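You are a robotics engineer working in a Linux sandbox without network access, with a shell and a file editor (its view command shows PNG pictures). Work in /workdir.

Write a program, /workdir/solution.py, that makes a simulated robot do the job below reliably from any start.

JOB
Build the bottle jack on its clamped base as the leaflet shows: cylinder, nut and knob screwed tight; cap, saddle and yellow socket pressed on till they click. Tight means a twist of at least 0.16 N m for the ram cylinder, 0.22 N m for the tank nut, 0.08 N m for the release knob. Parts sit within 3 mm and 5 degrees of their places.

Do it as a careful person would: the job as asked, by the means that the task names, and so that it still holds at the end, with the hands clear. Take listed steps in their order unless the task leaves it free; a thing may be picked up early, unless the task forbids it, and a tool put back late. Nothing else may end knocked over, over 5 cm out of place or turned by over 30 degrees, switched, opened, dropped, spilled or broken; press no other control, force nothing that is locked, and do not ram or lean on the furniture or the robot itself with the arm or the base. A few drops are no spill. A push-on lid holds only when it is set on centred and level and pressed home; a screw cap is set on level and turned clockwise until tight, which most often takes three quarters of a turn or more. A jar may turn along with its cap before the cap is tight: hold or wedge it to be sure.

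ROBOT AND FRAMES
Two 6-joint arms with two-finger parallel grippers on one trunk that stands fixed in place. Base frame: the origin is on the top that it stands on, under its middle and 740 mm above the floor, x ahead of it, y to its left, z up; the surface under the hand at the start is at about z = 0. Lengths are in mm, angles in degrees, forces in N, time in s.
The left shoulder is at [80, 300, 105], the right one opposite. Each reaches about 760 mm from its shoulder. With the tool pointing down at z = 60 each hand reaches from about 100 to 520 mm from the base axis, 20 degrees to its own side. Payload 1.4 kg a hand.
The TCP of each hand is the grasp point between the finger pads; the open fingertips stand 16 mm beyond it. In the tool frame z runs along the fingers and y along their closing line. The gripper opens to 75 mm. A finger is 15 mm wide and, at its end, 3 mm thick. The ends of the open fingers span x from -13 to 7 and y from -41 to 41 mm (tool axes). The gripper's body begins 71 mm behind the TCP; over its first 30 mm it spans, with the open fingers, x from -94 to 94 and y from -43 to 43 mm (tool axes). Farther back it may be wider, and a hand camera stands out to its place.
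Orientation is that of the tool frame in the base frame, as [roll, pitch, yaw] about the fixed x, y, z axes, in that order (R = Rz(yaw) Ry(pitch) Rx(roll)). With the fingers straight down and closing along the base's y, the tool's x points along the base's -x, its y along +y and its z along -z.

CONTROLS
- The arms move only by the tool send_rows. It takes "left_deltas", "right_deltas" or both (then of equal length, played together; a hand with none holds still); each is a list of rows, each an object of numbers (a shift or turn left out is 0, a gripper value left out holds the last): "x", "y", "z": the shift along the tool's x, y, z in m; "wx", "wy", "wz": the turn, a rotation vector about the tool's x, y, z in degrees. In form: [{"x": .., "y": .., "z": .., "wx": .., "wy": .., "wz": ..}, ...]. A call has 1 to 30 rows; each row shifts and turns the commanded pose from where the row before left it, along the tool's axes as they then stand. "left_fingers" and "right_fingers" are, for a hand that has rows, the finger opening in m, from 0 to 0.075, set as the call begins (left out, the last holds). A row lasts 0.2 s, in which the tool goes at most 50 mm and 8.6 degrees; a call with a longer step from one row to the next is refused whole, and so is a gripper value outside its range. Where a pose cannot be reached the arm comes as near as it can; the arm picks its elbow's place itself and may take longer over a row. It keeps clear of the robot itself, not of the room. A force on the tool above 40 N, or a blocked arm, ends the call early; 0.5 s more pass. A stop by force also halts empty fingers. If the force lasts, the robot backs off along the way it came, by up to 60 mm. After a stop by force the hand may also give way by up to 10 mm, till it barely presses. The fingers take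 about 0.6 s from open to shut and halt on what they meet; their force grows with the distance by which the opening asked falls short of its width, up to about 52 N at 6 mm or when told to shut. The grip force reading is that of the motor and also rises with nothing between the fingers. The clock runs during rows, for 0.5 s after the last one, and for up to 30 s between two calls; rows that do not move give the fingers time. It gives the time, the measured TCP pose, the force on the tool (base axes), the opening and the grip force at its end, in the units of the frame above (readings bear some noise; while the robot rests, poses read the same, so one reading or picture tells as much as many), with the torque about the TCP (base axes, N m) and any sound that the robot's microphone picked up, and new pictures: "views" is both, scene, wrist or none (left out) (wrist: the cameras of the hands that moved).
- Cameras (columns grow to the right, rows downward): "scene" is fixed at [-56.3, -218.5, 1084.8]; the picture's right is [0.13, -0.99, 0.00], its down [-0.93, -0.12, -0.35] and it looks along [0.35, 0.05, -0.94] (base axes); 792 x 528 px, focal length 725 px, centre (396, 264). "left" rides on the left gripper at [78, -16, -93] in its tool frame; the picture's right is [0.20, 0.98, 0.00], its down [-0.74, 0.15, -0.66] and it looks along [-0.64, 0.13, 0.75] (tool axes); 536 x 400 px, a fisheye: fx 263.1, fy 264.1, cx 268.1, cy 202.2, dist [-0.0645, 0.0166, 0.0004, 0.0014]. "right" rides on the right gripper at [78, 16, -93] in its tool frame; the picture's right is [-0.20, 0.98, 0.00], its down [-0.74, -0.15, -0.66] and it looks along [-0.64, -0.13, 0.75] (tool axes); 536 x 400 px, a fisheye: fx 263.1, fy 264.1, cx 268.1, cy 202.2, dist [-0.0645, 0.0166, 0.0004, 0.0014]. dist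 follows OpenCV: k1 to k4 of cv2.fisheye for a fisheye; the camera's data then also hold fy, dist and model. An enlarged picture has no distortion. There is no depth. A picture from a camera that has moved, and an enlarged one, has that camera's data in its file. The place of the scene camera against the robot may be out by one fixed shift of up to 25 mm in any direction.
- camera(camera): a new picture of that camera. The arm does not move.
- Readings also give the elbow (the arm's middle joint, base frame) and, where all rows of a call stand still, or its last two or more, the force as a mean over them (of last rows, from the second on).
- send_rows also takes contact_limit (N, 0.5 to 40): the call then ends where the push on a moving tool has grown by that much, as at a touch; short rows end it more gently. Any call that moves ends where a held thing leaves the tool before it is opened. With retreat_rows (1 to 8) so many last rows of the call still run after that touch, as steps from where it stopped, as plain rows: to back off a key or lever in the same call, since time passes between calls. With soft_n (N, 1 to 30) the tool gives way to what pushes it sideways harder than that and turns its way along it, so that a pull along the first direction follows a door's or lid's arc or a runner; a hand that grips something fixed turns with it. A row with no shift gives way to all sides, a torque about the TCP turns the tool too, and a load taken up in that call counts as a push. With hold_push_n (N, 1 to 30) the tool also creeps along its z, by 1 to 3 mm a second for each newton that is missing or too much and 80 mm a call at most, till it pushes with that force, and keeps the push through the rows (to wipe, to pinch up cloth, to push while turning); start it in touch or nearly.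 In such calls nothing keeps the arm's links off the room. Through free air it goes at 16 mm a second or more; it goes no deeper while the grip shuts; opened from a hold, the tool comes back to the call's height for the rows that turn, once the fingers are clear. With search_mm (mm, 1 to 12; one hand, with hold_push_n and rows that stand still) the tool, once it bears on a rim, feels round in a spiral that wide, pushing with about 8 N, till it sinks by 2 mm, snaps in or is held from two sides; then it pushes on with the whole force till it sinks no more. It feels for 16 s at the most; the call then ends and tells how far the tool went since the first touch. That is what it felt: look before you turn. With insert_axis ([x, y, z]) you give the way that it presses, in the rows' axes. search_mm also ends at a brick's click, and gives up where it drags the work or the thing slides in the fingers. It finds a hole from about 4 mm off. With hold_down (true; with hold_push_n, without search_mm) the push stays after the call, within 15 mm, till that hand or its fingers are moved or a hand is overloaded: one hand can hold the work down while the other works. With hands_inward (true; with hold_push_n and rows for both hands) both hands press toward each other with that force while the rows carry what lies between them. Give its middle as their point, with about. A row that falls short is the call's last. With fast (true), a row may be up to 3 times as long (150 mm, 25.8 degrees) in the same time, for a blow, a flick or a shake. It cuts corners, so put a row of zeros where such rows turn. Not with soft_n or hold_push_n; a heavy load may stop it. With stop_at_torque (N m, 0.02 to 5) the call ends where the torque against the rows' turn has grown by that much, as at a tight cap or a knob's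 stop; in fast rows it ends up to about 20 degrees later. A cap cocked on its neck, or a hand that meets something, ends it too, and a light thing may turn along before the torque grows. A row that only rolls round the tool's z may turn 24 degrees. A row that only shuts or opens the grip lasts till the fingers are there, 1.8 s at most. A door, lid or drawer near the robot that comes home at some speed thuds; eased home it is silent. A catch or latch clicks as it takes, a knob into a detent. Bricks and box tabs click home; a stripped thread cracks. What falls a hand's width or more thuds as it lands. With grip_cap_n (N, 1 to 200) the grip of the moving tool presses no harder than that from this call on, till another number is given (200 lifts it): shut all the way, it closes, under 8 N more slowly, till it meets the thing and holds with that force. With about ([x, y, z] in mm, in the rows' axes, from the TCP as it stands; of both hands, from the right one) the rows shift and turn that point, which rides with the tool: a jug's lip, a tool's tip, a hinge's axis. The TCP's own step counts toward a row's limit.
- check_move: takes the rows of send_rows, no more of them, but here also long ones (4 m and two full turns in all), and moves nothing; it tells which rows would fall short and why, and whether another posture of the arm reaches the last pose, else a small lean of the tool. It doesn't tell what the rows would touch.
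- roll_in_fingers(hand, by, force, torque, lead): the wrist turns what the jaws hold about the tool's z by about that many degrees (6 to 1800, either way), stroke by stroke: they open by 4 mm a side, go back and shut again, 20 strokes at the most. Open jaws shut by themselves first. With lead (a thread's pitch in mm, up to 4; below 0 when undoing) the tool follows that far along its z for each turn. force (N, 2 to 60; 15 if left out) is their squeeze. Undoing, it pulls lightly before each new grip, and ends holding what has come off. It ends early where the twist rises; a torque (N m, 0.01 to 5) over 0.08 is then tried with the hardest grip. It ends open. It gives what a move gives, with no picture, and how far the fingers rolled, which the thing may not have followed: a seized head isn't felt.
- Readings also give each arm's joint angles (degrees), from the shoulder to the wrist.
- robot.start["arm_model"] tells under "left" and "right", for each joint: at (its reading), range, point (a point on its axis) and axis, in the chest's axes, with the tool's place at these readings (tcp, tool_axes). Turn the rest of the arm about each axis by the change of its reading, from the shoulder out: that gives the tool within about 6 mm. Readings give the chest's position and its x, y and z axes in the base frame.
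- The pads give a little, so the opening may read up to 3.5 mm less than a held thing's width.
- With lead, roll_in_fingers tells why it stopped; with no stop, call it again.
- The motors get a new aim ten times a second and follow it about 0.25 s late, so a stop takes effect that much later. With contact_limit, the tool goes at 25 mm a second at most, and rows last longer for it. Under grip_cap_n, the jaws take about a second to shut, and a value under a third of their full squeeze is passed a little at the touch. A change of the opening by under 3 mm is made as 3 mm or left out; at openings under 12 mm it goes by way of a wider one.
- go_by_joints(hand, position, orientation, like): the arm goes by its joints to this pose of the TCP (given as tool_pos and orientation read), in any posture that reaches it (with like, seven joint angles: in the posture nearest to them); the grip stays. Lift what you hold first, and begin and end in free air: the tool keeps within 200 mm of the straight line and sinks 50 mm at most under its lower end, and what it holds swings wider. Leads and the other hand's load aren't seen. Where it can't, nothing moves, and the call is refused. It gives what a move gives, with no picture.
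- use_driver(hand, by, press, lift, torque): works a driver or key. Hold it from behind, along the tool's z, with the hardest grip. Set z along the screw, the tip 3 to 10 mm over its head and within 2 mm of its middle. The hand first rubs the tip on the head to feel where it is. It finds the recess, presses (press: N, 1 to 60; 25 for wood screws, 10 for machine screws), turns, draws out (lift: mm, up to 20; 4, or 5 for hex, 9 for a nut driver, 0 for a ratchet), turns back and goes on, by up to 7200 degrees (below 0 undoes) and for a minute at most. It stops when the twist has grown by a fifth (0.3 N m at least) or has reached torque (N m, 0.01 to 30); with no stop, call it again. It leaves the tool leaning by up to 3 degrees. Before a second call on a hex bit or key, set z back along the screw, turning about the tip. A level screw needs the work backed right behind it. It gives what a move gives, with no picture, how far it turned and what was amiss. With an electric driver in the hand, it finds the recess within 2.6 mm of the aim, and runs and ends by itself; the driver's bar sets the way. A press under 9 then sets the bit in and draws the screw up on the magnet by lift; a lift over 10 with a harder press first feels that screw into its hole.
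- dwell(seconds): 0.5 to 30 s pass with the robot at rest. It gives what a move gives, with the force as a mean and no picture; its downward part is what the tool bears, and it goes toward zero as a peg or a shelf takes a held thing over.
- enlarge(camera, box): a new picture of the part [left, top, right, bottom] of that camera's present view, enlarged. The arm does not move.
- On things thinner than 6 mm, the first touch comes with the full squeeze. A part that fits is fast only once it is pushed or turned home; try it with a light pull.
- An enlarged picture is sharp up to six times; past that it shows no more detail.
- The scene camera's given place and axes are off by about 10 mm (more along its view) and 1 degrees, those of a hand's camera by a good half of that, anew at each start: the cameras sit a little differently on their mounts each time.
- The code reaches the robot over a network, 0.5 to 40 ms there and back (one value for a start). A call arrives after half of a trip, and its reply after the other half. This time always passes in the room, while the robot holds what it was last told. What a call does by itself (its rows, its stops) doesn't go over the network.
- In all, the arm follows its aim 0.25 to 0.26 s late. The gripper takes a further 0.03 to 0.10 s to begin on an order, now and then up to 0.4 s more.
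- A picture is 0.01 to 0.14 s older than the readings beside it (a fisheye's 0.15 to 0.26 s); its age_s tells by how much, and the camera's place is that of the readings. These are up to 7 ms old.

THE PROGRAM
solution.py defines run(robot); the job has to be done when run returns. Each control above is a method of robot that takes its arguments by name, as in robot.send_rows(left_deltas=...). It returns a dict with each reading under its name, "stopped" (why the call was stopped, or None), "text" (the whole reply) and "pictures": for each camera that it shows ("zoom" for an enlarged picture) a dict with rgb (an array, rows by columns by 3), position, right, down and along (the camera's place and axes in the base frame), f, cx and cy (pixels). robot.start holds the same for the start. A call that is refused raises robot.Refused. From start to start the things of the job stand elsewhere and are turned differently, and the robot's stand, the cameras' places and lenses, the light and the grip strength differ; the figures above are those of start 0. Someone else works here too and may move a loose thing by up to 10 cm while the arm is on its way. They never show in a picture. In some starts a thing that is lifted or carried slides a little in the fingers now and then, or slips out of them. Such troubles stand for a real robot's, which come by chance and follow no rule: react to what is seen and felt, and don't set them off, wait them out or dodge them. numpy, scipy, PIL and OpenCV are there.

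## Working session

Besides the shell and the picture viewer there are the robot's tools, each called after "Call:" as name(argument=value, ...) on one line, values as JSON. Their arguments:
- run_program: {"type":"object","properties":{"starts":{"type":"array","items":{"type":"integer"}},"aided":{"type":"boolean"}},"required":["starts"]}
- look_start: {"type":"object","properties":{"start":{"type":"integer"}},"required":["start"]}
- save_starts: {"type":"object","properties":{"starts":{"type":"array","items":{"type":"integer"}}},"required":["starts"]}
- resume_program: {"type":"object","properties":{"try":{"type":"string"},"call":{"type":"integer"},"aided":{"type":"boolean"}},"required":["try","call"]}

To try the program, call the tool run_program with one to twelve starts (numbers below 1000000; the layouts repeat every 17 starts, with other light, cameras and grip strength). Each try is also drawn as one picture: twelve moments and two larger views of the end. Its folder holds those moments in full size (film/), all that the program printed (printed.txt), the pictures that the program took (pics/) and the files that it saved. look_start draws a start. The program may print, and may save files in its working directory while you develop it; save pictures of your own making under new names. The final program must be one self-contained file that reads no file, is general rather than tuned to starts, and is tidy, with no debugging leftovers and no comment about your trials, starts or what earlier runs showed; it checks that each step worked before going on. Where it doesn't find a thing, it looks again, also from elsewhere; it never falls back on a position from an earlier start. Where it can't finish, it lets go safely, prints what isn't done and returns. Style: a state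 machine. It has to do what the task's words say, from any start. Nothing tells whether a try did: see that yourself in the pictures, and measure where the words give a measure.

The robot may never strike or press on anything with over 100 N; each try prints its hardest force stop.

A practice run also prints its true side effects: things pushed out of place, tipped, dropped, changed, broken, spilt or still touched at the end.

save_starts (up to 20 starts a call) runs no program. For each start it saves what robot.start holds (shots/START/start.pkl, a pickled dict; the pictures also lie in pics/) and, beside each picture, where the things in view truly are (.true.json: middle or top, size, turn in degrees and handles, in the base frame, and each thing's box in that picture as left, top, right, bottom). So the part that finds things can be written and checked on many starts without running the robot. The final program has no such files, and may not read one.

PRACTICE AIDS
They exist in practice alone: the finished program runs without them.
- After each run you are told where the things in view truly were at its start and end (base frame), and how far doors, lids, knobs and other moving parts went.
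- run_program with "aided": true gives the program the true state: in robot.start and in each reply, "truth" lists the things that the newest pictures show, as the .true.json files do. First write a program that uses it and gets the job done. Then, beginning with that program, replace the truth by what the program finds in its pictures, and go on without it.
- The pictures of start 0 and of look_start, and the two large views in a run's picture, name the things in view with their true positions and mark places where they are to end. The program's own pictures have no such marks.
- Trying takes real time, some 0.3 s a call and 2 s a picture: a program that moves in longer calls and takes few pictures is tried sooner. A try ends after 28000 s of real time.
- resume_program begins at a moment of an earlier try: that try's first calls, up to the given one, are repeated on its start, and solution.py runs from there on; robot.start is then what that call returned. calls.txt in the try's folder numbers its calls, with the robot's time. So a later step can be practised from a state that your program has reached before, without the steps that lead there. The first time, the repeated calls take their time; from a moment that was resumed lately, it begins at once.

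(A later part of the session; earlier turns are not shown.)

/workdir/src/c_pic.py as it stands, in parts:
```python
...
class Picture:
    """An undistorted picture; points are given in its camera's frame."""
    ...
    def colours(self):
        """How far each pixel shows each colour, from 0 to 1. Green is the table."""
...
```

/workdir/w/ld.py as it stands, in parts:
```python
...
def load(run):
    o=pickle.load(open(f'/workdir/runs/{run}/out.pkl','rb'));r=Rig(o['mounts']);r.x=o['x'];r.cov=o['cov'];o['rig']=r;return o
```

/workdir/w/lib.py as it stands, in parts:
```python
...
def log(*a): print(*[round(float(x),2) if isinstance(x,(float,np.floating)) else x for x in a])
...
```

```bash
cd /workdir; for f in w/dev.py w/exp4.py w/cfg.py w/exp6.py w/mk.sh w/lg w/ov.py w/lib.py w/fake.py w/a4.py w/a7.py w/tab.py; do echo "=== $f"; cat $f; done; python3 w/tab.py
```

```text
=== w/dev.py
import pickle,time,os
LOG=open('log.txt','w');T0=time.time()
np.set_printoptions(precision=2,suppress=True,linewidth=200)
cv2.setNumThreads(1)
NCALL=[0];REC=open('rec.pkl','wb')
def log(*a): print(f'[{NCALL[0]}|{time.time()-T0:.0f}|{time.process_time():.0f}]',*[round(float(x),2) if isinstance(x,(float,np.floating)) else x for x in a],file=LOG,flush=True)
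NAMES={'tank seal':'seal','jack ram':'ram','oil tank':'tank','pump plunger':'plunger','overload valve cap':'cap','release knob':'knob','ram cylinder':'cylinder','tank nut':'nut','jack saddle':'saddle','handle socket':'socket','valve stand':'stand','tube rack':'rack','seal rest':'rest','leaflet':'leaflet'}
TRUTH={}
def true_pose(t): return pose((*t['centre'][:2],t['foot_top_z'][0] if not t['tilt'] else 0),rot(EZ*(t['yaw']+30*(t['name']=='tank nut'))))
class Spy:
    def __init__(s,r):
        s.r=r;s.start=r.start;s.Refused=r.Refused;s.note(r.start)
    def note(s,r):
        for t in r.get('truth') or []: TRUTH[NAMES.get(t['name'],t['name'])]=dict(t,call=NCALL[0])
    def __getattr__(s,n):
        def f(**k):
            NCALL[0]+=1
            r=getattr(s.r,n)(**k);s.note(r);return r
        return f
def pack(p,cell):
    return dict(jpg=cv2.imencode('.png',p.rgb)[1],f=p.f,cx=p.centre[0]+.5,cy=p.centre[1]+.5,position=p.told[:3,3],right=p.told[:3,0],down=p.told[:3,1],along=p.told[:3,2],camera=p.camera,
      stance=None if p.stance is None else (p.stance.hand,p.stance.q,p.stance.play),opening=cell.arms[p.camera].value('gripper_width') if p.stance else 0)

def keep(pic,name,fit):
    os.makedirs('ov',exist_ok=True)
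    im=(255*(pic.rgb[:,:,::-1]/255.)**(1/1.4)).astype(np.uint8)
    X,_=fit.samples(fit.T)
    for u in pic.project(X): cv2.circle(im,(int(round(u[0]*16)),int(round(u[1]*16))),14,(255,255,0),-1,cv2.LINE_AA,4)
    cv2.putText(im,f'{NCALL[0]} {name} {fit.score:.2f}',(5,25),0,.9,(255,0,255),2)
    cv2.imwrite(f'ov/{NCALL[0]:04d}_{name}.jpg',im)
def trace(c,control,k):
    h='left' if 'left_deltas' in k or k.get('hand')=='left' else 'right';a=c.arms[h];r=c.reply
    pickle.dump((NCALL[0],h,a.aim,a.reading(),r.get(h+'_mean force') or r[h+'_ft_force'],r[h+'_wrist_torque'],a.load,a.held,r['stopped']),REC);REC.flush()
    T=a.tool() if a.held is None else a.tool()@a.grip
    if 'jack' in c.things: T=inv(c.things['jack'])@T
    o={q:(round(v,3) if isinstance(v,float) else v) for q,v in k.items() if q not in('left_deltas','right_deltas','insert_axis','about')}
    extra=[l for l in r['text'].split('\n') if not l.startswith(('left_','right_','chest','t:','truth','left joints','right joints'))]
    log('   >',h[0],len(k.get(h+'_deltas',[])),' '.join(f'{q.split("_")[-2 if q.endswith(("_n","_mm")) else -1]}={v}' for q,v in o.items()),r['t'],T[:3,3].round(1),'tilt',np.degrees(T[:2,2]).round(1),'F',np.array(r.get(h+'_mean force') or r[h+'_ft_force']).round(1),'L',a.lead()[:3].round(1),'Tz',r[h+'_wrist_torque'][2],'w',a.value('gripper_width'),a.value('grip_force'),*[e[:130] for e in extra])
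def snapshot(c,tag):
    r=c.rig
    pickle.dump(dict(call=NCALL[0],lenses=c.lenses,mounts=r.mounts,x=r.x,mean=r.mean,cov=r.cov,s=[(s['expect'].__name__,None if s['stance'] is None else s['stance'].__dict__,s['fit']) for s in r.sightings],things=c.things,built=c.built,truth=TRUTH,arms={h:(a.play,a.load,a.held,a.grip,a.aim) for h,a in c.arms.items()}),open(f'state_{tag}.pkl','wb'))
    log('SNAPSHOT',tag,NCALL[0])
def restore(robot,path):
    d=pickle.load(open(path,'rb'));robot.start=dict(robot.start,pictures=d['lenses']);c=Cell(robot);r=c.rig
    r.mounts,r.x,r.mean,r.cov=d['mounts'],d['x'],d['mean'],d['cov'];c.things,c.built=d['things'],d['built'];NCALL[0]=d['call'];TRUTH.update(d['truth'])
    for e,st,f in d['s']:
        s=None
        if st: s=Stance(st['hand'],st['q']);s.__dict__.update(st)
        r.sightings.append(dict(expect=getattr(r,e),stance=s,fit=f,x=None))
    for h,v in d['arms'].items(): a=c.arms[h];a.play,a.load,a.held,a.grip,a.aim=v
    return c
def keep_wide(c,p):
    os.makedirs('ov',exist_ok=True);im=p.rgb[:,:,::-1].copy();cv2.putText(im,f'{NCALL[0]}',(5,25),0,.9,(255,0,255),2);cv2.imwrite(f'ov/{NCALL[0]:04d}_wide.jpg',im);log('wide',p.camera)
=== w/exp4.py
def boot(robot):
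    c=Cell(robot);rng=np.random.default_rng(0)
    for a in c.arms.values(): a.rise(220)
    for a in c.arms.values(): a.park()
    robot.camera(camera='scene')
    for n,t in TRUTH.items(): c.things[n]=true_pose(t)
    J=c.things['stand']@pose((-238,-50,0));c.rig.x[:3]=c.rig.mean[:3]=[J[0,3],J[1,3],heading(J[:3,0])];c.rig.cov[:3,:3]=spreads(25,25,3)
    c.things['jack']=J
    for a in sorted(c.arms.values(),key=lambda a:norm(ARM_FOOT[a.hand]-J[:3,3])):
        V=c.viewpoints(a,apply(c.rig.jack(),(36,0,20)),(260,330,400),(15,35,55))
        for i in range(6):
            try: a.travel(V[rng.integers(len(V))])
            except Setback as e: log(e);continue
            if i<2: a.jaws((25,75)[i]);c.sight_fingers(a)
            c.sight_jack(a.hand)
        a.park()
    return c
def locate(c,n):
    T=true_pose(TRUTH[n]);a=c.arms['left' if T[1,3]>0 else 'right'];a.other().park()
    V=c.viewpoints(a,apply(T,SHAPES[n].middle),(220,280,340),(20,40))
    a.travel(V[np.argmin(np.abs(a.joints(V)-a.q).max(1))])
    S=c.sight(a.hand,n,T,resting(14))
    d=(S-T)[:3,3]*(1,1,0)
    for m,t in TRUTH.items():
        if m not in c.built: c.things[m]=shifted(true_pose(t),d)
    c.things[n]=S
def show(c,n):
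    c.robot.camera(camera='scene');t=TRUTH[n];log('TRUTH',n,t['call'],t['centre'],t['yaw'],t['tilt'],t['foot_top_z'],{k:v for k,v in t.items() if k not in('name','centre','size','yaw','tilt','foot_top_z','call','box')})
def step(c,n):
    p=PARTS[n];locate(c,n)
    legs,w=best_chain([Site(c,n,c.things[n],28 if n in('ram','plunger') else 15),Site(c,n,c.rig.jack()@pose(p.seat),p.clear+HOVER,True)])
    A,B=legs[0];a=A.arm;log('PLAN',n,a.hand,w,angle_between(A.grasp[:3,2],-EZ),A.grasp[2,3],B.sweep)
    a.other().park();take(c,n,A);lift(c,a,A.lift);c.heard.clear();seat=set_on(c,n,B)
    snapshot(c,n+'_set');show(c,n)
    if p.pitch: screw(c,a,seat,B.sweep)
    elif p.clicks: click(c,a,seat)
    let_go(c,a);show(c,n)
    J=c.sight_jack(a.hand);S=c.sight(a.hand,n,c.things[n],spreads(1,1,3,1,1,10))
    c.built[n]=inv(J if J is not None else c.rig.jack())@(S if S is not None else c.things[n]);log('BUILT',n,twist_between(pose(p.seat),c.built[n]),c.heard);c.built[n]=pose(p.seat)
def run(robot):
    robot=Spy(robot)
    c=restore(robot,RESUME) if RESUME else boot(robot)
    try:
        for n in PARTS:
            if n in c.built or n not in STEPS: continue
            snapshot(c,n);step(c,n)
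    except Exception:
        import traceback;log(traceback.format_exc())
=== w/cfg.py
RESUME='/workdir/runs/019_start6/state_socket.pkl';STEPS=['plunger','socket']
=== w/exp6.py
def compare(c,names):
    P=np.array([(c.things[n][:2,3],TRUTH[n]['centre'][:2]) for n in c.things if n in TRUTH and n not in('leaflet','knob')])
    M=cv2.estimateAffinePartial2D(P[:,0].copy(),P[:,1].copy(),ransacReprojThreshold=8)[0];a=heading(M[:,0])
    for n in names:
        if n not in c.things: log('CMP',n,'MISSING');continue
        if n not in TRUTH: continue
        T=c.things[n];t=TRUTH[n];d=M@np.r_[apply(T,SHAPES[n].middle)[:2],1]-t['centre'][:2];per={'nut':60,'rest':180}.get(n,360)
        y=((heading(T[:3,0])+a-t['yaw']-30*(n=='nut')+per/2)%per-per/2)*(n in('rack','stand','socket','leaflet','nut','rest'));ti=angle_between(T[:3,2],EZ)-t['tilt']
        log('CMP',n,d.round(),round(y),round(ti),'BAD' if norm(d)>10 or abs(y)>6 or abs(ti)>6 else '')
def run(robot):
    robot=Spy(robot);c=Cell(robot);F=Finder(c)
    try:
        for a in c.arms.values(): a.rise(300)
        for a in c.arms.values(): a.park()
        F.search(['jack'],np.array([380,0,0]),330,12)
        c.sight_jack('scene')
        F.search(['leaflet'],apply(c.rig.jack(),(150,150,0)),300,1)
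        for a in c.arms.values(): log('CAL',c.calibrate(a))
        F.search(list(COLOURS),c.rig.jack()[:3,3],380,14);c.absent=set(c.missing())
        for a in c.arms.values(): a.park()
        robot.camera(camera='scene');compare(c,COLOURS);snapshot(c,'survey')
        for n in PARTS:
            if n in c.things: F.locate(n);compare(c,[n])
    except Exception:
        import traceback;log(traceback.format_exc())
=== w/mk.sh
#!/bin/bash
cd /workdir; (echo 'import os; os.environ["OPENBLAS_NUM_THREADS"]="1"'; cat src/[a-y]_*.py w/dev.py "$@") > solution.py; python3 -m py_compile solution.py
=== w/lg
#!/bin/bash
# lg run from to
cat /workdir/runs/$1*/log.txt | awk -F'[[|]' -v a=${2:-0} -v b=${3:-99999} '{if($0~/^\[[0-9]+\|/)n=$2; if(n+0>=a+0&&n+0<=b+0)print}' | sed -E 's/ (right|left) joints allow.*//; s/^\[([0-9]+)\|[0-9]+\|[0-9]+\]/\1/; s/\[ +/[/g; s/ +\]/]/g' | tr -s ' ' | cut -c1-220
=== w/ov.py
from lib import *
run=glob.glob(f'/workdir/runs/{sys.argv[1]}*')[0]
fs=sorted(glob.glob(run+'/ov/*.jpg'));sel=[]
for a in sys.argv[2:]:
    lo,_,hi=a.partition('-');sel+=[f for f in fs if int(lo)<=int(os.path.basename(f)[:4])<=int(hi or lo)]
n=len(sel);cols=min(n,3 if n<=6 else 4 if n<=12 else 6);s=min(450,1300//cols)
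grid([cv2.imread(f) for f in sel],cols,(s,s))
=== w/lib.py
import glob,pickle,sys,time,os
for _f in sorted(glob.glob('/workdir/src/[a-y]_*.py')): exec(compile(open(_f).read(),_f,'exec'))
np.set_printoptions(precision=2,suppress=True,linewidth=170)
def overlay(pic,items,scale=1,gain=1.0):
    im=(255*(pic.rgb[:,:,::-1]/255.)**(1/gain)).astype(np.uint8)
    im=cv2.resize(im,None,fx=scale,fy=scale,interpolation=cv2.INTER_CUBIC)
    for k,(shape,T) in enumerate(items):
        X,_=shape.visible_edges(inv(T)[:3,3])
        for u in (pic.project(apply(T,X))+0.5)*scale-0.5:
            if np.abs(u).max()<1e4: cv2.circle(im,(int(round(u[0]*16)),int(round(u[1]*16))),12,[(255,255,0),(255,0,255),(0,255,255),(0,255,0)][k%4],-1,cv2.LINE_AA,4)
    return im
def grid(ims,cols,size=None,name='/workdir/w/t.png'):
    if size: ims=[cv2.resize(i,size,interpolation=cv2.INTER_AREA) for i in ims]
    ims=list(ims)
    while len(ims)%cols: ims.append(np.zeros_like(ims[0]))
    cv2.imwrite(name,np.vstack([np.hstack(ims[i:i+cols]) for i in range(0,len(ims),cols)]))
def log(*a): print(*[round(float(x),2) if isinstance(x,(float,np.floating)) else x for x in a])
def keep(*a): pass
def trace(*a): pass
def plot(series,size=(420,300),title='',line=False):
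    im=np.full((size[1],size[0],3),255,np.uint8);A=np.vstack([np.c_[x,y] for x,y in series]);lo,hi=A.min(0),A.max(0)+1e-9
    f=lambda P:((np.array(P,float)-lo)/(hi-lo)*(size[0]-20,-(size[1]-40))+(10,size[1]-15)).astype(int)
    o=f((0,0));cv2.line(im,(int(o[0]),0),(int(o[0]),size[1]),(200,)*3);cv2.line(im,(0,int(o[1])),(size[0],int(o[1])),(200,)*3)
    for k,(x,y) in enumerate(series):
        c=[(200,0,0),(0,0,220),(0,150,0),(150,0,150),(0,150,200),(0,0,0)][k%6];P=f(np.c_[x,y])
        for p in P: cv2.circle(im,tuple(map(int,p)),2,c,-1)
        if line: cv2.polylines(im,[P.astype(np.int32)],False,c)
    cv2.putText(im,f'{title} x {lo[0]:.3g}..{hi[0]:.4g} y {lo[1]:.3g}..{hi[1]:.3g}',(3,14),0,.45,(0,0,0));cv2.rectangle(im,(0,0),size,(0,0,0));return im
def keep_wide(*a): pass
=== w/fake.py
"""dry run of solution.py against a kinematic stub (no real pictures)"""
import sys,os,pickle,json,numpy as np
os.makedirs('/tmp/fk',exist_ok=True);os.chdir('/tmp/fk')
G={};exec(compile(open('/workdir/solution.py').read(),'/workdir/solution.py','exec'),G)
from scipy.spatial.transform import Rotation as Ro
class R:
    class Refused(Exception): pass
    def __init__(s,k):
        s.start=pickle.load(open(f'/workdir/shots/{k}/start.pkl','rb'));s.start['truth']=sum([json.load(open(f'/workdir/shots/{k}/pics/000_{c}.true.json'))['things'] for c in('scene','left','right')],[])
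        s.r=dict(s.start);s.M={h:G['inv'](G['reading_pose'](s.r,h))@G['camera_pose'](s.r['pictures'][h]) for h in('left','right')}
    def send_rows(s,**k):
        s.r=dict(s.r)
        for h in('left','right'):
            T=G['reading_pose'](s.r,h)
            for r in k.get(h+'_deltas',[]):
                v=np.array([r.get(a,0) for a in('x','y','z','wx','wy','wz')],float);assert np.linalg.norm(v[:3])<=.05 and np.linalg.norm(v[3:])<=8.6,v
                T=T@G['pose'](v[:3]*1000,G['rot'](v[3:]))
            s.r[h+'_tool_pos']=T[:3,3];s.r[h+'_orientation']=Ro.from_matrix(T[:3,:3]).as_euler('xyz',degrees=True)
            if h+'_fingers' in k: s.r[h+'_gripper_width']=k[h+'_fingers']*1000
        return s.r
    def camera(s,camera): return s.r
    def enlarge(s,camera,box):
        d=dict(s.start['pictures'][camera])
        if camera!='scene':
            C=G['reading_pose'](s.r,camera)@s.M[camera];d.update(position=C[:3,3],right=C[:3,0],down=C[:3,1],along=C[:3,2])
        return {'pictures':{'zoom':d}}
G['run'](R(int(sys.argv[1])))
=== w/a4.py
from lay import *
for s in map(int,sys.argv[1:]):
    c=cell_for(s)
    if 'stand' not in c.things: print(s,'no stand');continue
    J=c.things['jack']=c.things['stand']@pose((-238,-55,0))
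    for n,p in PARTS.items():
        seat=J@pose(p.seat)
        if n in c.things:
            t=time.time()
            legs,w=best_chain([Site(c,n,c.things[n],32 if n in('ram','plunger') else 15),Site(c,n,seat,p.clear+HOVER,True)])
            print(s,n,len(grasps(n)[0]),round(w,1),round(time.time()-t,1),*[(a.arm.hand,round(angle_between(a.grasp[:3,2],-EZ)),a.grasp[2,3].round(),a.way.round().tolist(),b.way.round().tolist(),int(b.sweep),a.arm.joints(a.tool())[3:].round().tolist()) for a,b in legs])
        c.things[n]=seat
=== w/a7.py
"""offline finder test on saved wide pictures (zoom = crop of the same picture)"""
from ld import *
def setup(run):
    o=load(run);s=int(run.split('start')[1])
    class R: start=pickle.load(open(f'/workdir/shots/{s}/start.pkl','rb'))
    c=Cell(R);c.rig=o['rig'];return o,c
def use(c,p):
    for h,a in c.arms.items(): a.q=np.array([55.0 if h=='left' else -55.0,-25,-10,-8,0,0])
    if p.stance: c.arms[p.camera].q=p.stance.q;c.reply[p.camera+'_gripper_width']=p.opening
    def shoot(camera,points=None):
        uv=np.clip(p.project(apply(inv(c.rig.camera(p.stance)),points)),0,p.size-1);lo=uv.min(0).astype(int);hi=np.maximum(uv.max(0).astype(int)+1,lo+8)
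        z=Picture(dict(rgb=p.rgb[lo[1]:hi[1],lo[0]:hi[0]],f=p.f,cx=p.centre[0]+.5-lo[0],cy=p.centre[1]+.5-lo[1],position=p.told[:3,3],right=p.told[:3,0],down=p.told[:3,1],along=p.told[:3,2]));z.camera,z.stance,z.grain=p.camera,p.stance,p.grain;return z
    c.shoot=shoot
if __name__=='__main__':
  import lib;lib.log=lambda *a:None
  for run in sys.argv[1:]:
    o,c=setup(run);F=Finder(c);res={};t=time.time()
    for i,d in enumerate(o['wide']):
        p=unpack(d);use(c,p);c.things={'jack':c.rig.jack()};F.scan(p)
        for n,T in c.things.items():
            if n!='jack': res.setdefault(n,[]).append((i,*(apply(T,SHAPES[n].middle)[:2]-o['truth'][n]['centre'][:2]),wrap(heading(T[:3,0])-o['truth'][n]['yaw'])*(n in('rack','stand','socket','leaflet')),angle_between(T[:3,2],EZ)))
    m=np.median(np.vstack(list(res.values())),0)[1:3];print(run,m,(time.time()-t)/len(o['wide']))
    for n,v in res.items():
        v=np.array(v);v[:,1:3]-=m;bad=(np.hypot(*v[:,1:3].T)>14)|(abs(v[:,3])>10)|(v[:,4]>10);print(' ',n,len(v),'bad',v[bad].round().astype(int).tolist())
=== w/tab.py
import json,collections
T=collections.defaultdict(dict)
for s in range(17):
    for c in ('scene','left','right'):
        for t in json.load(open(f'shots/{s}/pics/000_{c}.true.json'))['things']:
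            T[t['name']][s]=t
for n,d in T.items():
    print(n,{tuple(t['size']) for t in d.values()},{t['tilt'] for t in d.values()},{tuple(t['foot_top_z']) for t in d.values()})
    print('   ',' '.join(f"{s}:({t['centre'][0]:.0f},{t['centre'][1]:.0f},{t['yaw']:.0f})" for s,t in d.items()))
tank seal {(58.0, 58.0, 4.0)} {0} {(12.0, 16.0)}
    0:(282,-246,-81) 1:(230,37,-122) 2:(327,-514,-126) 3:(209,-428,-124) 4:(169,-168,-93) 5:(364,-352,-59) 6:(278,-222,-68) 7:(248,-266,-71) 8:(243,-230,-126) 9:(161,-93,-105) 10:(238,-100,-102) 11:(305,-400,-97) 12:(277,-324,-86) 13:(227,-352,-60) 14:(325,-295,-103) 15:(330,-296,-102) 16:(336,-587,-104)
jack ram {(24.0, 24.0, 142.0)} {0} {(6.0, 148.0)}
    0:(345,170,-59) 1:(705,211,-139) 2:(404,-8,-83) 3:(387,88,-91) 4:(399,313,-91) 5:(353,250,-119) 6:(283,209,-90) 7:(398,215,-106) 8:(406,132,-94) 9:(372,432,-105) 10:(359,374,-79) 11:(397,150,-96) 12:(282,139,-73) 13:(304,145,-85) 14:(350,281,-111) 15:(425,219,-76) 16:(464,-117,-68)
oil tank {(56.0, 56.0, 100.0)} {0} {(0.0, 100.0)}
    0:(410,345,-23) 1:(490,21,25) 2:(140,-20,-29) 3:(301,1,170) 4:(161,176,-74) 5:(297,393,-1) 6:(481,207,62) 7:(264,346,-97) 8:(333,353,-5) 9:(368,593,179) 10:(508,558,-13) 11:(164,151,-14) 12:(184,-58,-169) 13:(91,55,160) 14:(378,454,-98) 15:(413,422,-31) 16:(132,-1,-28)
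pump plunger {(12.0, 12.0, 60.0)} {0} {(6.0, 66.0)}
    0:(295,140,-59) 1:(667,255,-139) 2:(347,-15,-83) 3:(329,89,-91) 4:(341,314,-91) 5:(303,278,-119) 6:(225,209,-90) 7:(342,231,-106) 8:(348,135,-94) 9:(316,447,-105) 10:(302,363,-79) 11:(339,156,-96) 12:(226,122,-73) 13:(246,140,-85) 14:(296,302,-111) 15:(368,205,-76) 16:(411,-139,-68)
overload valve cap {(18.0, 18.0, 15.0)} {0, 25} {(-2.0, 23.0), (0.0, 15.0)}
    0:(285,-39,4) 1:(220,-17,-124) 2:(273,-151,-21) 3:(257,-355,101) 4:(476,182,10) 5:(443,-42,-165) 6:(326,-237,71) 7:(138,-107,178) 8:(421,-114,-178) 9:(324,-54,33) 10:(495,-42,-68) 11:(272,-52,97) 12:(440,-374,158) 13:(213,1,83) 14:(130,-206,63) 15:(361,-106,-43) 16:(227,-358,155)
release knob {(24.0, 24.0, 33.0)} {0, 68} {(-13.0, 31.0), (0.0, 33.0)}
    0:(260,-119,131) 1:(342,276,-96) 2:(233,-250,106) 3:(354,-286,87) 4:(519,-110,119) 5:(520,-167,-141) 6:(272,-57,75) 7:(140,-55,75) 8:(245,41,-109) 9:(164,88,28) 10:(271,171,-144) 11:(338,-286,34) 12:(406,-420,-67) 14:(228,-187,80) 15:(450,-106,6) 16:(477,-268,-67)
ram cylinder {(32.0, 32.0, 112.0)} {0} {(0.0, 112.0)}
    0:(442,-23,68) 1:(477,397,12) 2:(409,101,14) 3:(277,-180,-13) 4:(169,437,34) 5:(332,-125,90) 6:(310,372,106) 7:(445,31,-154) 8:(440,304,49) 9:(535,213,-154) 10:(207,524,140) 11:(210,-63,-19) 12:(403,20,-36) 13:(294,333,96) 14:(430,51,111) 15:(482,-50,-94) 16:(174,-209,60)
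tank nut {(56.0, 56.0, 23.0)} {0} {(0.0, 23.0)}
    0:(113,35,-74) 1:(456,270,-17) 2:(331,147,109) 3:(625,129,20) 4:(244,327,95) 5:(248,67,152) 6:(535,337,135) 7:(210,183,-89) 8:(153,125,98) 9:(526,304,122) 10:(173,301,-80) 11:(212,64,-157) 12:(509,217,94) 13:(565,202,-168) 14:(194,117,155) 15:(158,332,29) 16:(230,-288,93)
jack saddle {(30.0, 30.0, 16.0)} {0} {(0.0, 16.0)}
    0:(210,-67,104) 1:(129,61,-152) 2:(120,-479,13) 3:(492,-68,-70) 4:(264,-317,95) 5:(266,-14,71) 6:(512,99,45) 7:(305,-145,-178) 8:(166,-38,-58) 9:(337,44,3) 10:(150,-11,-149) 11:(331,-218,114) 12:(247,-237,-118) 13:(428,16,66) 14:(401,-239,0) 15:(170,-154,-97) 16:(258,-482,-162)
handle socket {(19.0, 64.0, 32.0)} {0} {(0.0, 32.0)}
    0:(484,89,-169) 1:(370,372,-13) 2:(304,-382,128) 3:(220,-274,-16) 4:(305,-93,53) 5:(157,-188,109) 6:(174,4,-172) 7:(20,-138,-17) 8:(145,-100,67) 9:(325,-228,-116) 10:(90,128,96) 11:(485,13,-52) 12:(477,-69,-112) 13:(248,-470,71) 14:(433,-39,176) 15:(245,91,172) 16:(557,-295,52)
valve stand {(90.0, 64.0, 22.0)} {0} {(0.0, 22.0)}
    0:(430,-200,-90) 1:(375,-21,-135) 2:(430,-400,-90) 3:(430,-300,-90) 4:(430,-100,-90) 5:(430,-200,-90) 6:(430,-150,-90) 7:(380,-150,-90) 8:(380,-200,-90) 9:(430,0,-90) 10:(430,0,-90) 11:(430,-250,-90) 12:(380,-300,-90) 13:(380,-250,-90) 14:(380,-150,-90) 15:(430,-200,-90) 16:(430,-500,-90)
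tube rack {(64.0, 186.0, 26.0)} {0} {(0.0, 26.0)}
    0:(351,174,-59) 1:(709,206,-139) 2:(411,-7,-83) 3:(394,87,-91) 4:(406,313,-91) 5:(359,246,-119) 6:(290,209,-90) 7:(405,213,-106) 8:(413,131,-94) 9:(379,430,-105) 10:(366,375,-79) 11:(404,149,-96) 12:(288,142,-73) 13:(311,146,-85) 14:(357,278,-111) 15:(432,220,-76) 16:(471,-114,-68)
seal rest {(80.0, 72.0, 12.0)} {0} {(0.0, 12.0)}
    0:(282,-246,-81) 1:(230,37,-122) 2:(327,-514,-126) 3:(209,-428,-124) 4:(169,-168,-93) 5:(364,-352,-59) 6:(278,-222,-68) 7:(248,-266,-71) 8:(243,-230,-126) 9:(161,-93,-105) 10:(238,-100,-102) 11:(305,-400,-97) 12:(277,-324,-86) 13:(227,-352,-60) 14:(325,-295,-103) 15:(330,-296,-102) 16:(336,-587,-104)
leaflet {(420.0, 193.0, 265.0)} {0} {(0.0, 265.0)}
    0:(599,-386,-84) 1:(457,-236,-136) 2:(591,-453,-93) 3:(614,-405,-85) 4:(659,-187,-88) 5:(661,-202,-92) 6:(599,-186,-95) 7:(534,-219,-91) 8:(575,-297,-94) 9:(592,-185,-94) 10:(640,-80,-85) 11:(608,-281,-97) 12:(593,-401,-86) 13:(592,-312,-94) 14:(614,-211,-89) 15:(616,-364,-89) 16:(588,-573,-93)
```

```bash
cd /workdir; ls runs/022_start8 runs/022_start8/ov | head -100; cd w; python3 ov.py 022_start8 56 73 79
```

```text
runs/022_start8:
calls.txt
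film
film.png
log.txt
ov
pics
printed.txt
rec.pkl
solution.py

runs/022_start8/ov:
0005_wide.jpg
0006_jack_x.jpg
0007_jack.jpg
0008_wide.jpg
0009_leaflet_x.jpg
0013_jack.jpg
0018_jack.jpg
0020_jack.jpg
0023_jack.jpg
0025_jack.jpg
0030_jack.jpg
0035_jack.jpg
0037_jack.jpg
0040_jack.jpg
0043_jack.jpg
0044_wide.jpg
0045_rack_x.jpg
0046_ram.jpg
0047_plunger.jpg
0048_tank_x.jpg
0049_socket_x.jpg
0050_nut_x.jpg
0051_cylinder_x.jpg
0052_saddle_x.jpg
0053_knob_x.jpg
0054_knob_x.jpg
0056_wide.jpg
0057_rest_x.jpg
0058_stand_x.jpg
0059_seal_x.jpg
0060_cap_x.jpg
0062_wide.jpg
0063_knob_x.jpg
0065_wide.jpg
0067_wide.jpg
0070_wide.jpg
0073_wide.jpg
0076_wide.jpg
0079_wide.jpg
0080_seal_x.jpg
0083_wide.jpg
0086_wide.jpg
0088_wide.jpg
0090_wide.jpg
0092_wide.jpg
```

View /workdir/w/t.png

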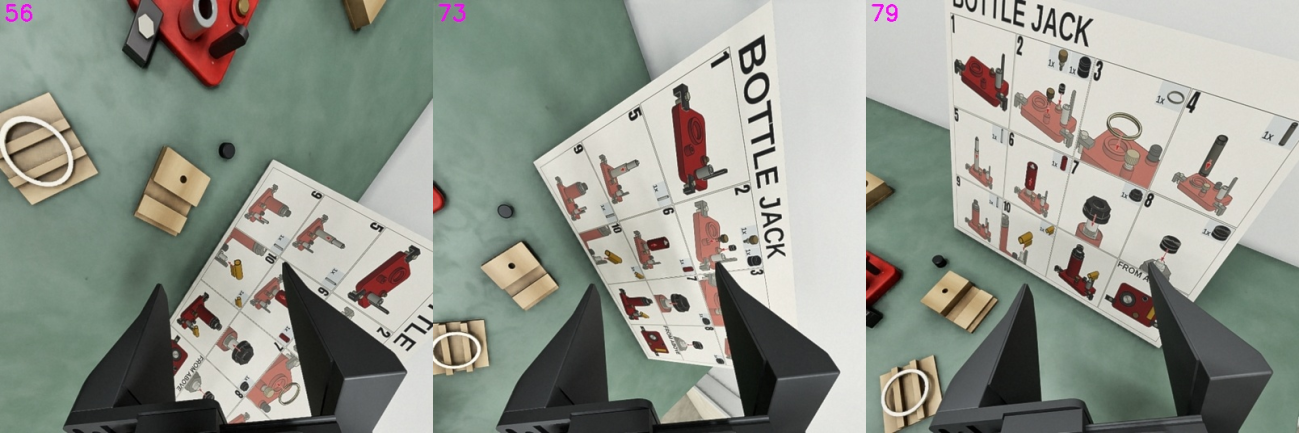

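```bash
cd /workdir; w/lg 022_start8 44 95 | grep -v '>' ; cd w; python3 ov.py 022_start8 44 57 59 62 80 92
```

```text
44 wide scene
45 examine scene rack [414.34 128.66 -0.14] [(0.82, 0.56, 1.0, 0), (0.55, 0.56, 1.0, 0)]
45 found rack [414.34 128.66 -0.14] -93.47
46 sight scene ram 0.72 0.08 0.85 [-0.36 -0.27 0.47 -0.04 -0.01 -0.01]
46 found ram [406.99 128.82 6.31] -93.48
47 sight scene plunger 0.82 -0.15 0.7 [-0.1 -0.05 0.12 0.01 -0.08 0.01]
47 found plunger [349.35 132.55 5.87] -93.46
48 examine scene tank [334.18 351.34 -1.23] [(0.96, 0.94, 1.0, 0), (0.32, 0.8, 1.0, 90), (0.32, 0.8, 1.0, 90)]
48 found tank [334.18 351.34 -1.23] 0.69
49 examine scene socket [146.26 -103.59 -0.39] [(0.73, 0.9, 0.88, 0), (0.68, 0.87, 0.93, 0)]
49 found socket [146.26 -103.59 -0.39] 67.56
50 examine scene nut [154.18 121.92 -0.21] [(0.77, 0.88, 1.0, 0), (0.77, 0.88, 1.0, 0), (0.78, 0.88, 1.0, 0), (0.42, 0.82, 1.0, 180)]
50 found nut [154.18 121.92 -0.21] 8.0
51 examine scene cylinder [441.11 301.24 0.52] [(0.76, 0.84, 1.0, 1), (0.29, 0.67, 1.0, 90), (0.26, 0.65, 1.0, 90)]
51 found cylinder [441.11 301.24 0.52] 0.07
52 examine scene saddle [167.47 -41.38 -0.65] [(0.78, 0.97, 1.0, 0), (0.7, 0.97, 1.0, 180)]
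52 found saddle [167.47 -41.38 -0.65] -0.0
53 examine scene knob [243.9 60.72 3.57] [(0.27, 0.73, 1.0, 68), (0.27, 0.74, 1.0, 180), (0.29, 0.71, 1.0, 68), (0.24, 0.69, 1.0, 68)]
54 examine scene knob [224.28 -262.37 3.38] [(0.21, 0.49, 1.0, 68), (0.2, 0.46, 1.0, 68), (0.18, 0.46, 1.0, 68), (0.15, 0.44, 1.0, 68)]
56 wide right
57 examine right rest [386.28 -196.7 0.06] [(0.23, 0.73, 1.0, 0), (0.29, 0.6, 1.0, 0), (0.15, 0.57, 1.0, 0), (0.15, 0.57, 1.0, 0)]
58 examine right stand [382.96 -203.1 -0.99] [(0.87, 0.9, 1.0, 0), (0.26, 0.84, 1.0, 0)]
58 found stand [382.96 -203.1 -0.99] -90.07
59 examine right seal [245.7 -233.76 0.73] [(0.41, 0.56, 0.97, 0)]
60 examine right cap [423.88 -117.2 -0.31] [(0.82, 0.95, 1.0, 0), (0.58, 0.94, 1.0, 180), (0.32, 0.9, 1.0, 90), (0.27, 0.89, 1.0, 90)]
60 found cap [423.88 -117.2 -0.31] 0.01
62 wide right
63 examine right knob [258.84 37.2 3.36] [(0.53, 0.87, 0.92, 68), (0.18, 0.62, 0.96, 68), (0.14, 0.68, 0.88, 68)]
63 found knob [258.84 37.2 3.36] -178.37
65 wide right
67 wide right
70 wide left
73 wide right
76 wide left
79 wide right
80 examine right seal [241.89 -228.88 9.08] [(0.81, 0.67, 1.0, 2)]
80 found seal [241.89 -228.88 9.08] 7.71
83 wide left
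86 wide right
88 wide right
90 wide right
92 wide right
94 Traceback (most recent call last):
 File "solution.py", line 2092, in run
 robot.camera(camera='scene');compare(c,COLOURS);snapshot(c,'survey')
 ~~~~~~~^^^^^^^^^^^
 File "solution.py", line 2074, in compare
 M=cv2.estimateAffinePartial2D(P[:,0],P[:,1],ransacReprojThreshold=8)[0];a=heading(M[:,0])
 ~~~~~~~~~~~~~~~~~~~~~~~~~~~^^^^^^^^^^^^^^^^^^^^^^^^^^^^^^^^^^^^^^^
```

View /workdir/w/t.png

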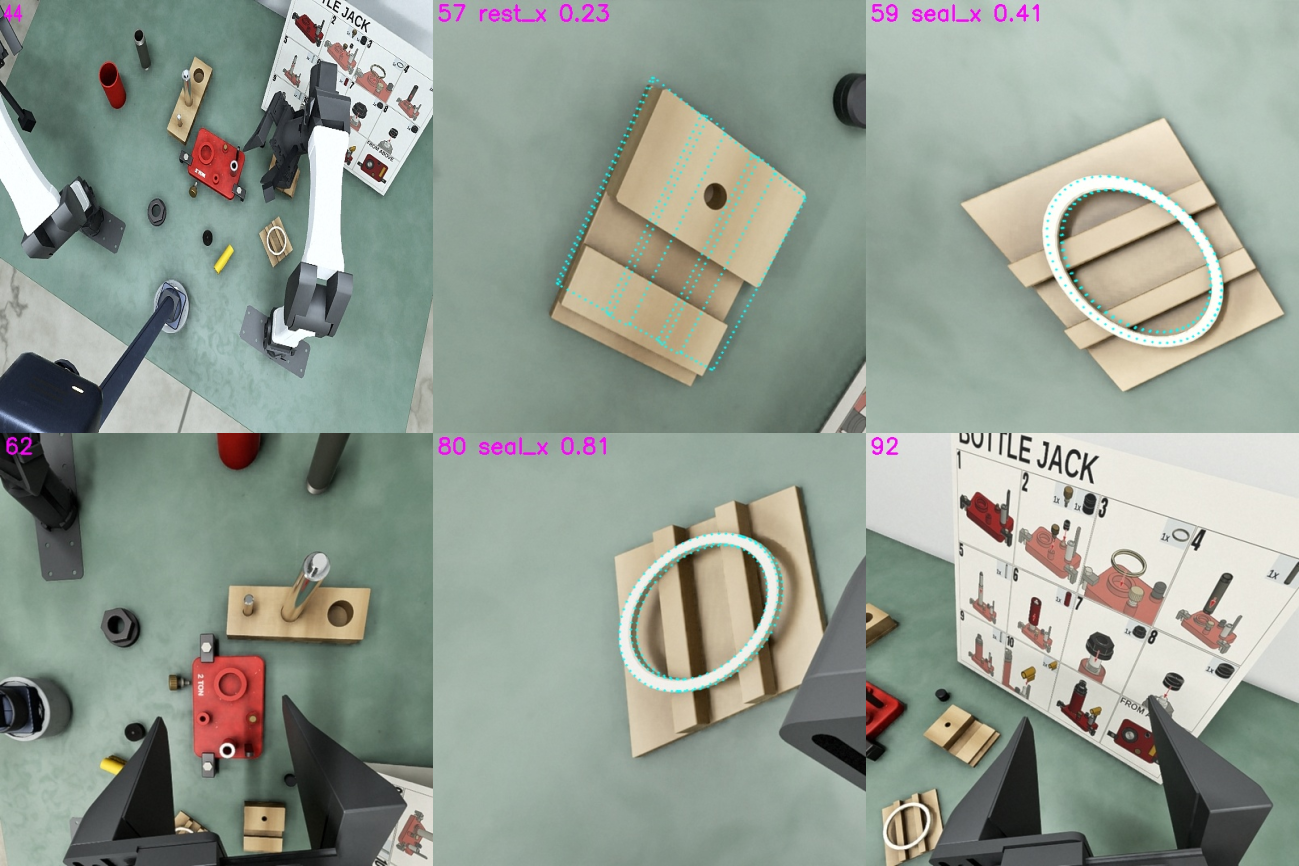

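```bash
cd /workdir/w; cat > a8.py <<'E'
from lib import *
import json
for s in range(17):
    st=pickle.load(open(f'../shots/{s}/start.pkl','rb'))
    for c in ('scene','right'):
        p=Picture(st['pictures'][c]);L=np.log(p.rgb.astype(float)+6);g=p.colours['green']>0.8
        G=np.median(L[g],0) if g.any() else np.zeros(3)
        out=[]
        for t in json.load(open(f'../shots/{s}/pics/000_{c}.true.json'))['things']:
            if t['name'] in('seal rest','tube rack'):
                l,u,r,b=[int(v) for v in t['box']];m=np.zeros(g.shape,bool);m[max(u,0):b,max(l,0):r]=True
                m&=(p.colours['green']<0.3)&(p.rgb.mean(2)>70)
                if m.sum()>150:
                    W=L[m];out.append((t['name'][-4:],np.percentile(W[:,0]-W[:,1],[25,50]).round(2).tolist(),np.percentile(W[:,0]-W[:,2],[25,50]).round(2).tolist(),round(float(p.colours['tan'][m].mean()),2)))
        print(s,c[0],np.array([G[0]-G[1],G[0]-G[2]]),int(np.exp(G[1])),*out)
E
python3 a8.py
```

```text
0 s [-0.14 -0.02] 138 ('rack', [0.13, 0.16], [0.4, 0.46], 0.88) ('rest', [0.06, 0.15], [0.22, 0.43], 0.65)Traceback (most recent call last):
  File "/workdir/w/a8.py", line 11, in <module>
    l,u,r,b=[int(v) for v in t['box']];m=np.zeros(g.shape,bool);m[max(u,0):b,max(l,0):r]=True
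                             ~^^^^^^^
KeyError: 'box'
```

```bash
cd /workdir/w; sed -i "s/if t\['name'\] in('seal rest','tube rack'):/if t['name'] in('seal rest','tube rack') and 'box' in t:/" a8.py; python3 a8.py
```

```text
0 s [-0.14 -0.02] 138 ('rack', [0.13, 0.16], [0.4, 0.46], 0.88) ('rest', [0.06, 0.15], [0.22, 0.43], 0.65)
0 r [-0.11  0.03] 124 ('rest', [0.14, 0.16], [0.38, 0.42], 0.95)
1 s [-0.15  0.03] 121 ('rest', [0.08, 0.12], [0.32, 0.42], 0.67) ('rack', [0.14, 0.17], [0.48, 0.54], 0.94)
1 r [-0.12  0.07] 137 ('rest', [0.1, 0.12], [0.32, 0.38], 0.81) ('rack', [0.07, 0.16], [0.31, 0.48], 0.62)
2 s [-0.18 -0.01] 128 ('rest', [0.06, 0.13], [0.28, 0.44], 0.62) ('rack', [0.08, 0.15], [0.34, 0.49], 0.71)
2 r [-0.12  0.05] 155 ('rest', [0.11, 0.15], [0.34, 0.46], 0.75) ('rack', [0.14, 0.18], [0.43, 0.55], 0.61)
3 s [-0.16 -0.01] 131 ('rack', [0.11, 0.16], [0.35, 0.5], 0.67) ('rest', [0.07, 0.15], [0.33, 0.46], 0.68)
3 r [-0.14  0.02] 136 ('rack', [0.18, 1.25], [0.51, 1.43], 0.31) ('rest', [0.09, 0.15], [0.36, 0.47], 0.74)
4 s [-0.2  -0.09] 117 ('rack', [0.18, 0.19], [0.49, 0.52], 0.96) ('rest', [0.07, 0.14], [0.29, 0.43], 0.69)
4 r [-0.19 -0.08] 126
5 s [-0.17 -0.1 ] 127 ('rack', [0.12, 0.16], [0.31, 0.39], 0.77) ('rest', [0.07, 0.15], [0.25, 0.41], 0.61)
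5 r [-0.19 -0.14] 115 ('rest', [0.08, 0.15], [0.25, 0.38], 0.67)
6 s [-0.15 -0.04] 108 ('rack', [0.17, 0.2], [0.4, 0.49], 0.9)
6 r [-0.15 -0.05] 95 ('rest', [0.14, 0.16], [0.31, 0.34], 0.73)
7 s [-0.12  0.05] 118 ('rack', [0.21, 0.24], [0.53, 0.62], 0.96) ('rest', [0.04, 0.2], [0.14, 0.5], 0.63)
7 r [-0.07  0.11] 119
8 s [-0.2  -0.14] 161 ('rack', [0.07, 0.1], [0.28, 0.33], 0.44) ('rest', [0.05, 0.09], [0.23, 0.31], 0.44)
8 r [-0.18 -0.06] 139
9 s [-0.18 -0.11] 142 ('rack', [0.13, 0.16], [0.37, 0.43], 0.87) ('rest', [0.07, 0.12], [0.23, 0.35], 0.58)
9 r [-0.14 -0.02] 128
10 s [-0.13  0.  ] 130 ('rack', [0.18, 0.21], [0.48, 0.56], 0.89) ('rest', [0.09, 0.16], [0.31, 0.44], 0.69)
10 r [-0.15 -0.05] 115 ('rest', [0.0, 0.01], [0.02, 0.03], 0.1)
11 s [-0.19 -0.14] 149 ('rack', [0.08, 0.1], [0.27, 0.32], 0.53) ('rest', [0.0, 0.08], [0.04, 0.27], 0.38)
11 r [-0.15 -0.07] 161 ('rack', [0.22, 0.77], [0.45, 0.85], 0.33) ('rest', [0.09, 0.15], [0.26, 0.38], 0.68)
12 s [-0.2  -0.18] 126 ('rest', [0.06, 0.15], [0.2, 0.36], 0.63) ('rack', [0.13, 0.16], [0.32, 0.38], 0.8)
12 r [-0.22 -0.2 ] 121 ('rest', [0.06, 0.1], [0.18, 0.27], 0.33)
13 s [-0.16 -0.06] 149 ('rack', [0.13, 0.15], [0.36, 0.42], 0.87) ('rest', [0.1, 0.18], [0.31, 0.45], 0.74)
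13 r [-0.15  0.  ] 146
14 s [-0.1   0.01] 142 ('rack', [0.17, 0.21], [0.44, 0.53], 0.9) ('rest', [0.02, 0.03], [0.01, 0.03], 0.06)
14 r [-0.16 -0.04] 119 ('rest', [0.1, 0.14], [0.33, 0.4], 0.74)
15 s [-0.2  -0.07] 122 ('rack', [0.12, 0.16], [0.38, 0.49], 0.77) ('rest', [0.05, 0.14], [0.25, 0.44], 0.64)
15 r [-0.21 -0.08] 101 ('rest', [0.08, 0.14], [0.31, 0.42], 0.71)
16 s [-0.08  0.1 ] 135 ('rack', [0.2, 0.22], [0.53, 0.6], 0.94) ('rest', [0.11, 0.19], [0.38, 0.53], 0.76)
16 r [-0.09  0.09] 121 ('rack', [0.2, 0.23], [0.56, 0.61], 0.96) ('rest', [0.09, 0.19], [0.32, 0.53], 0.73)
```

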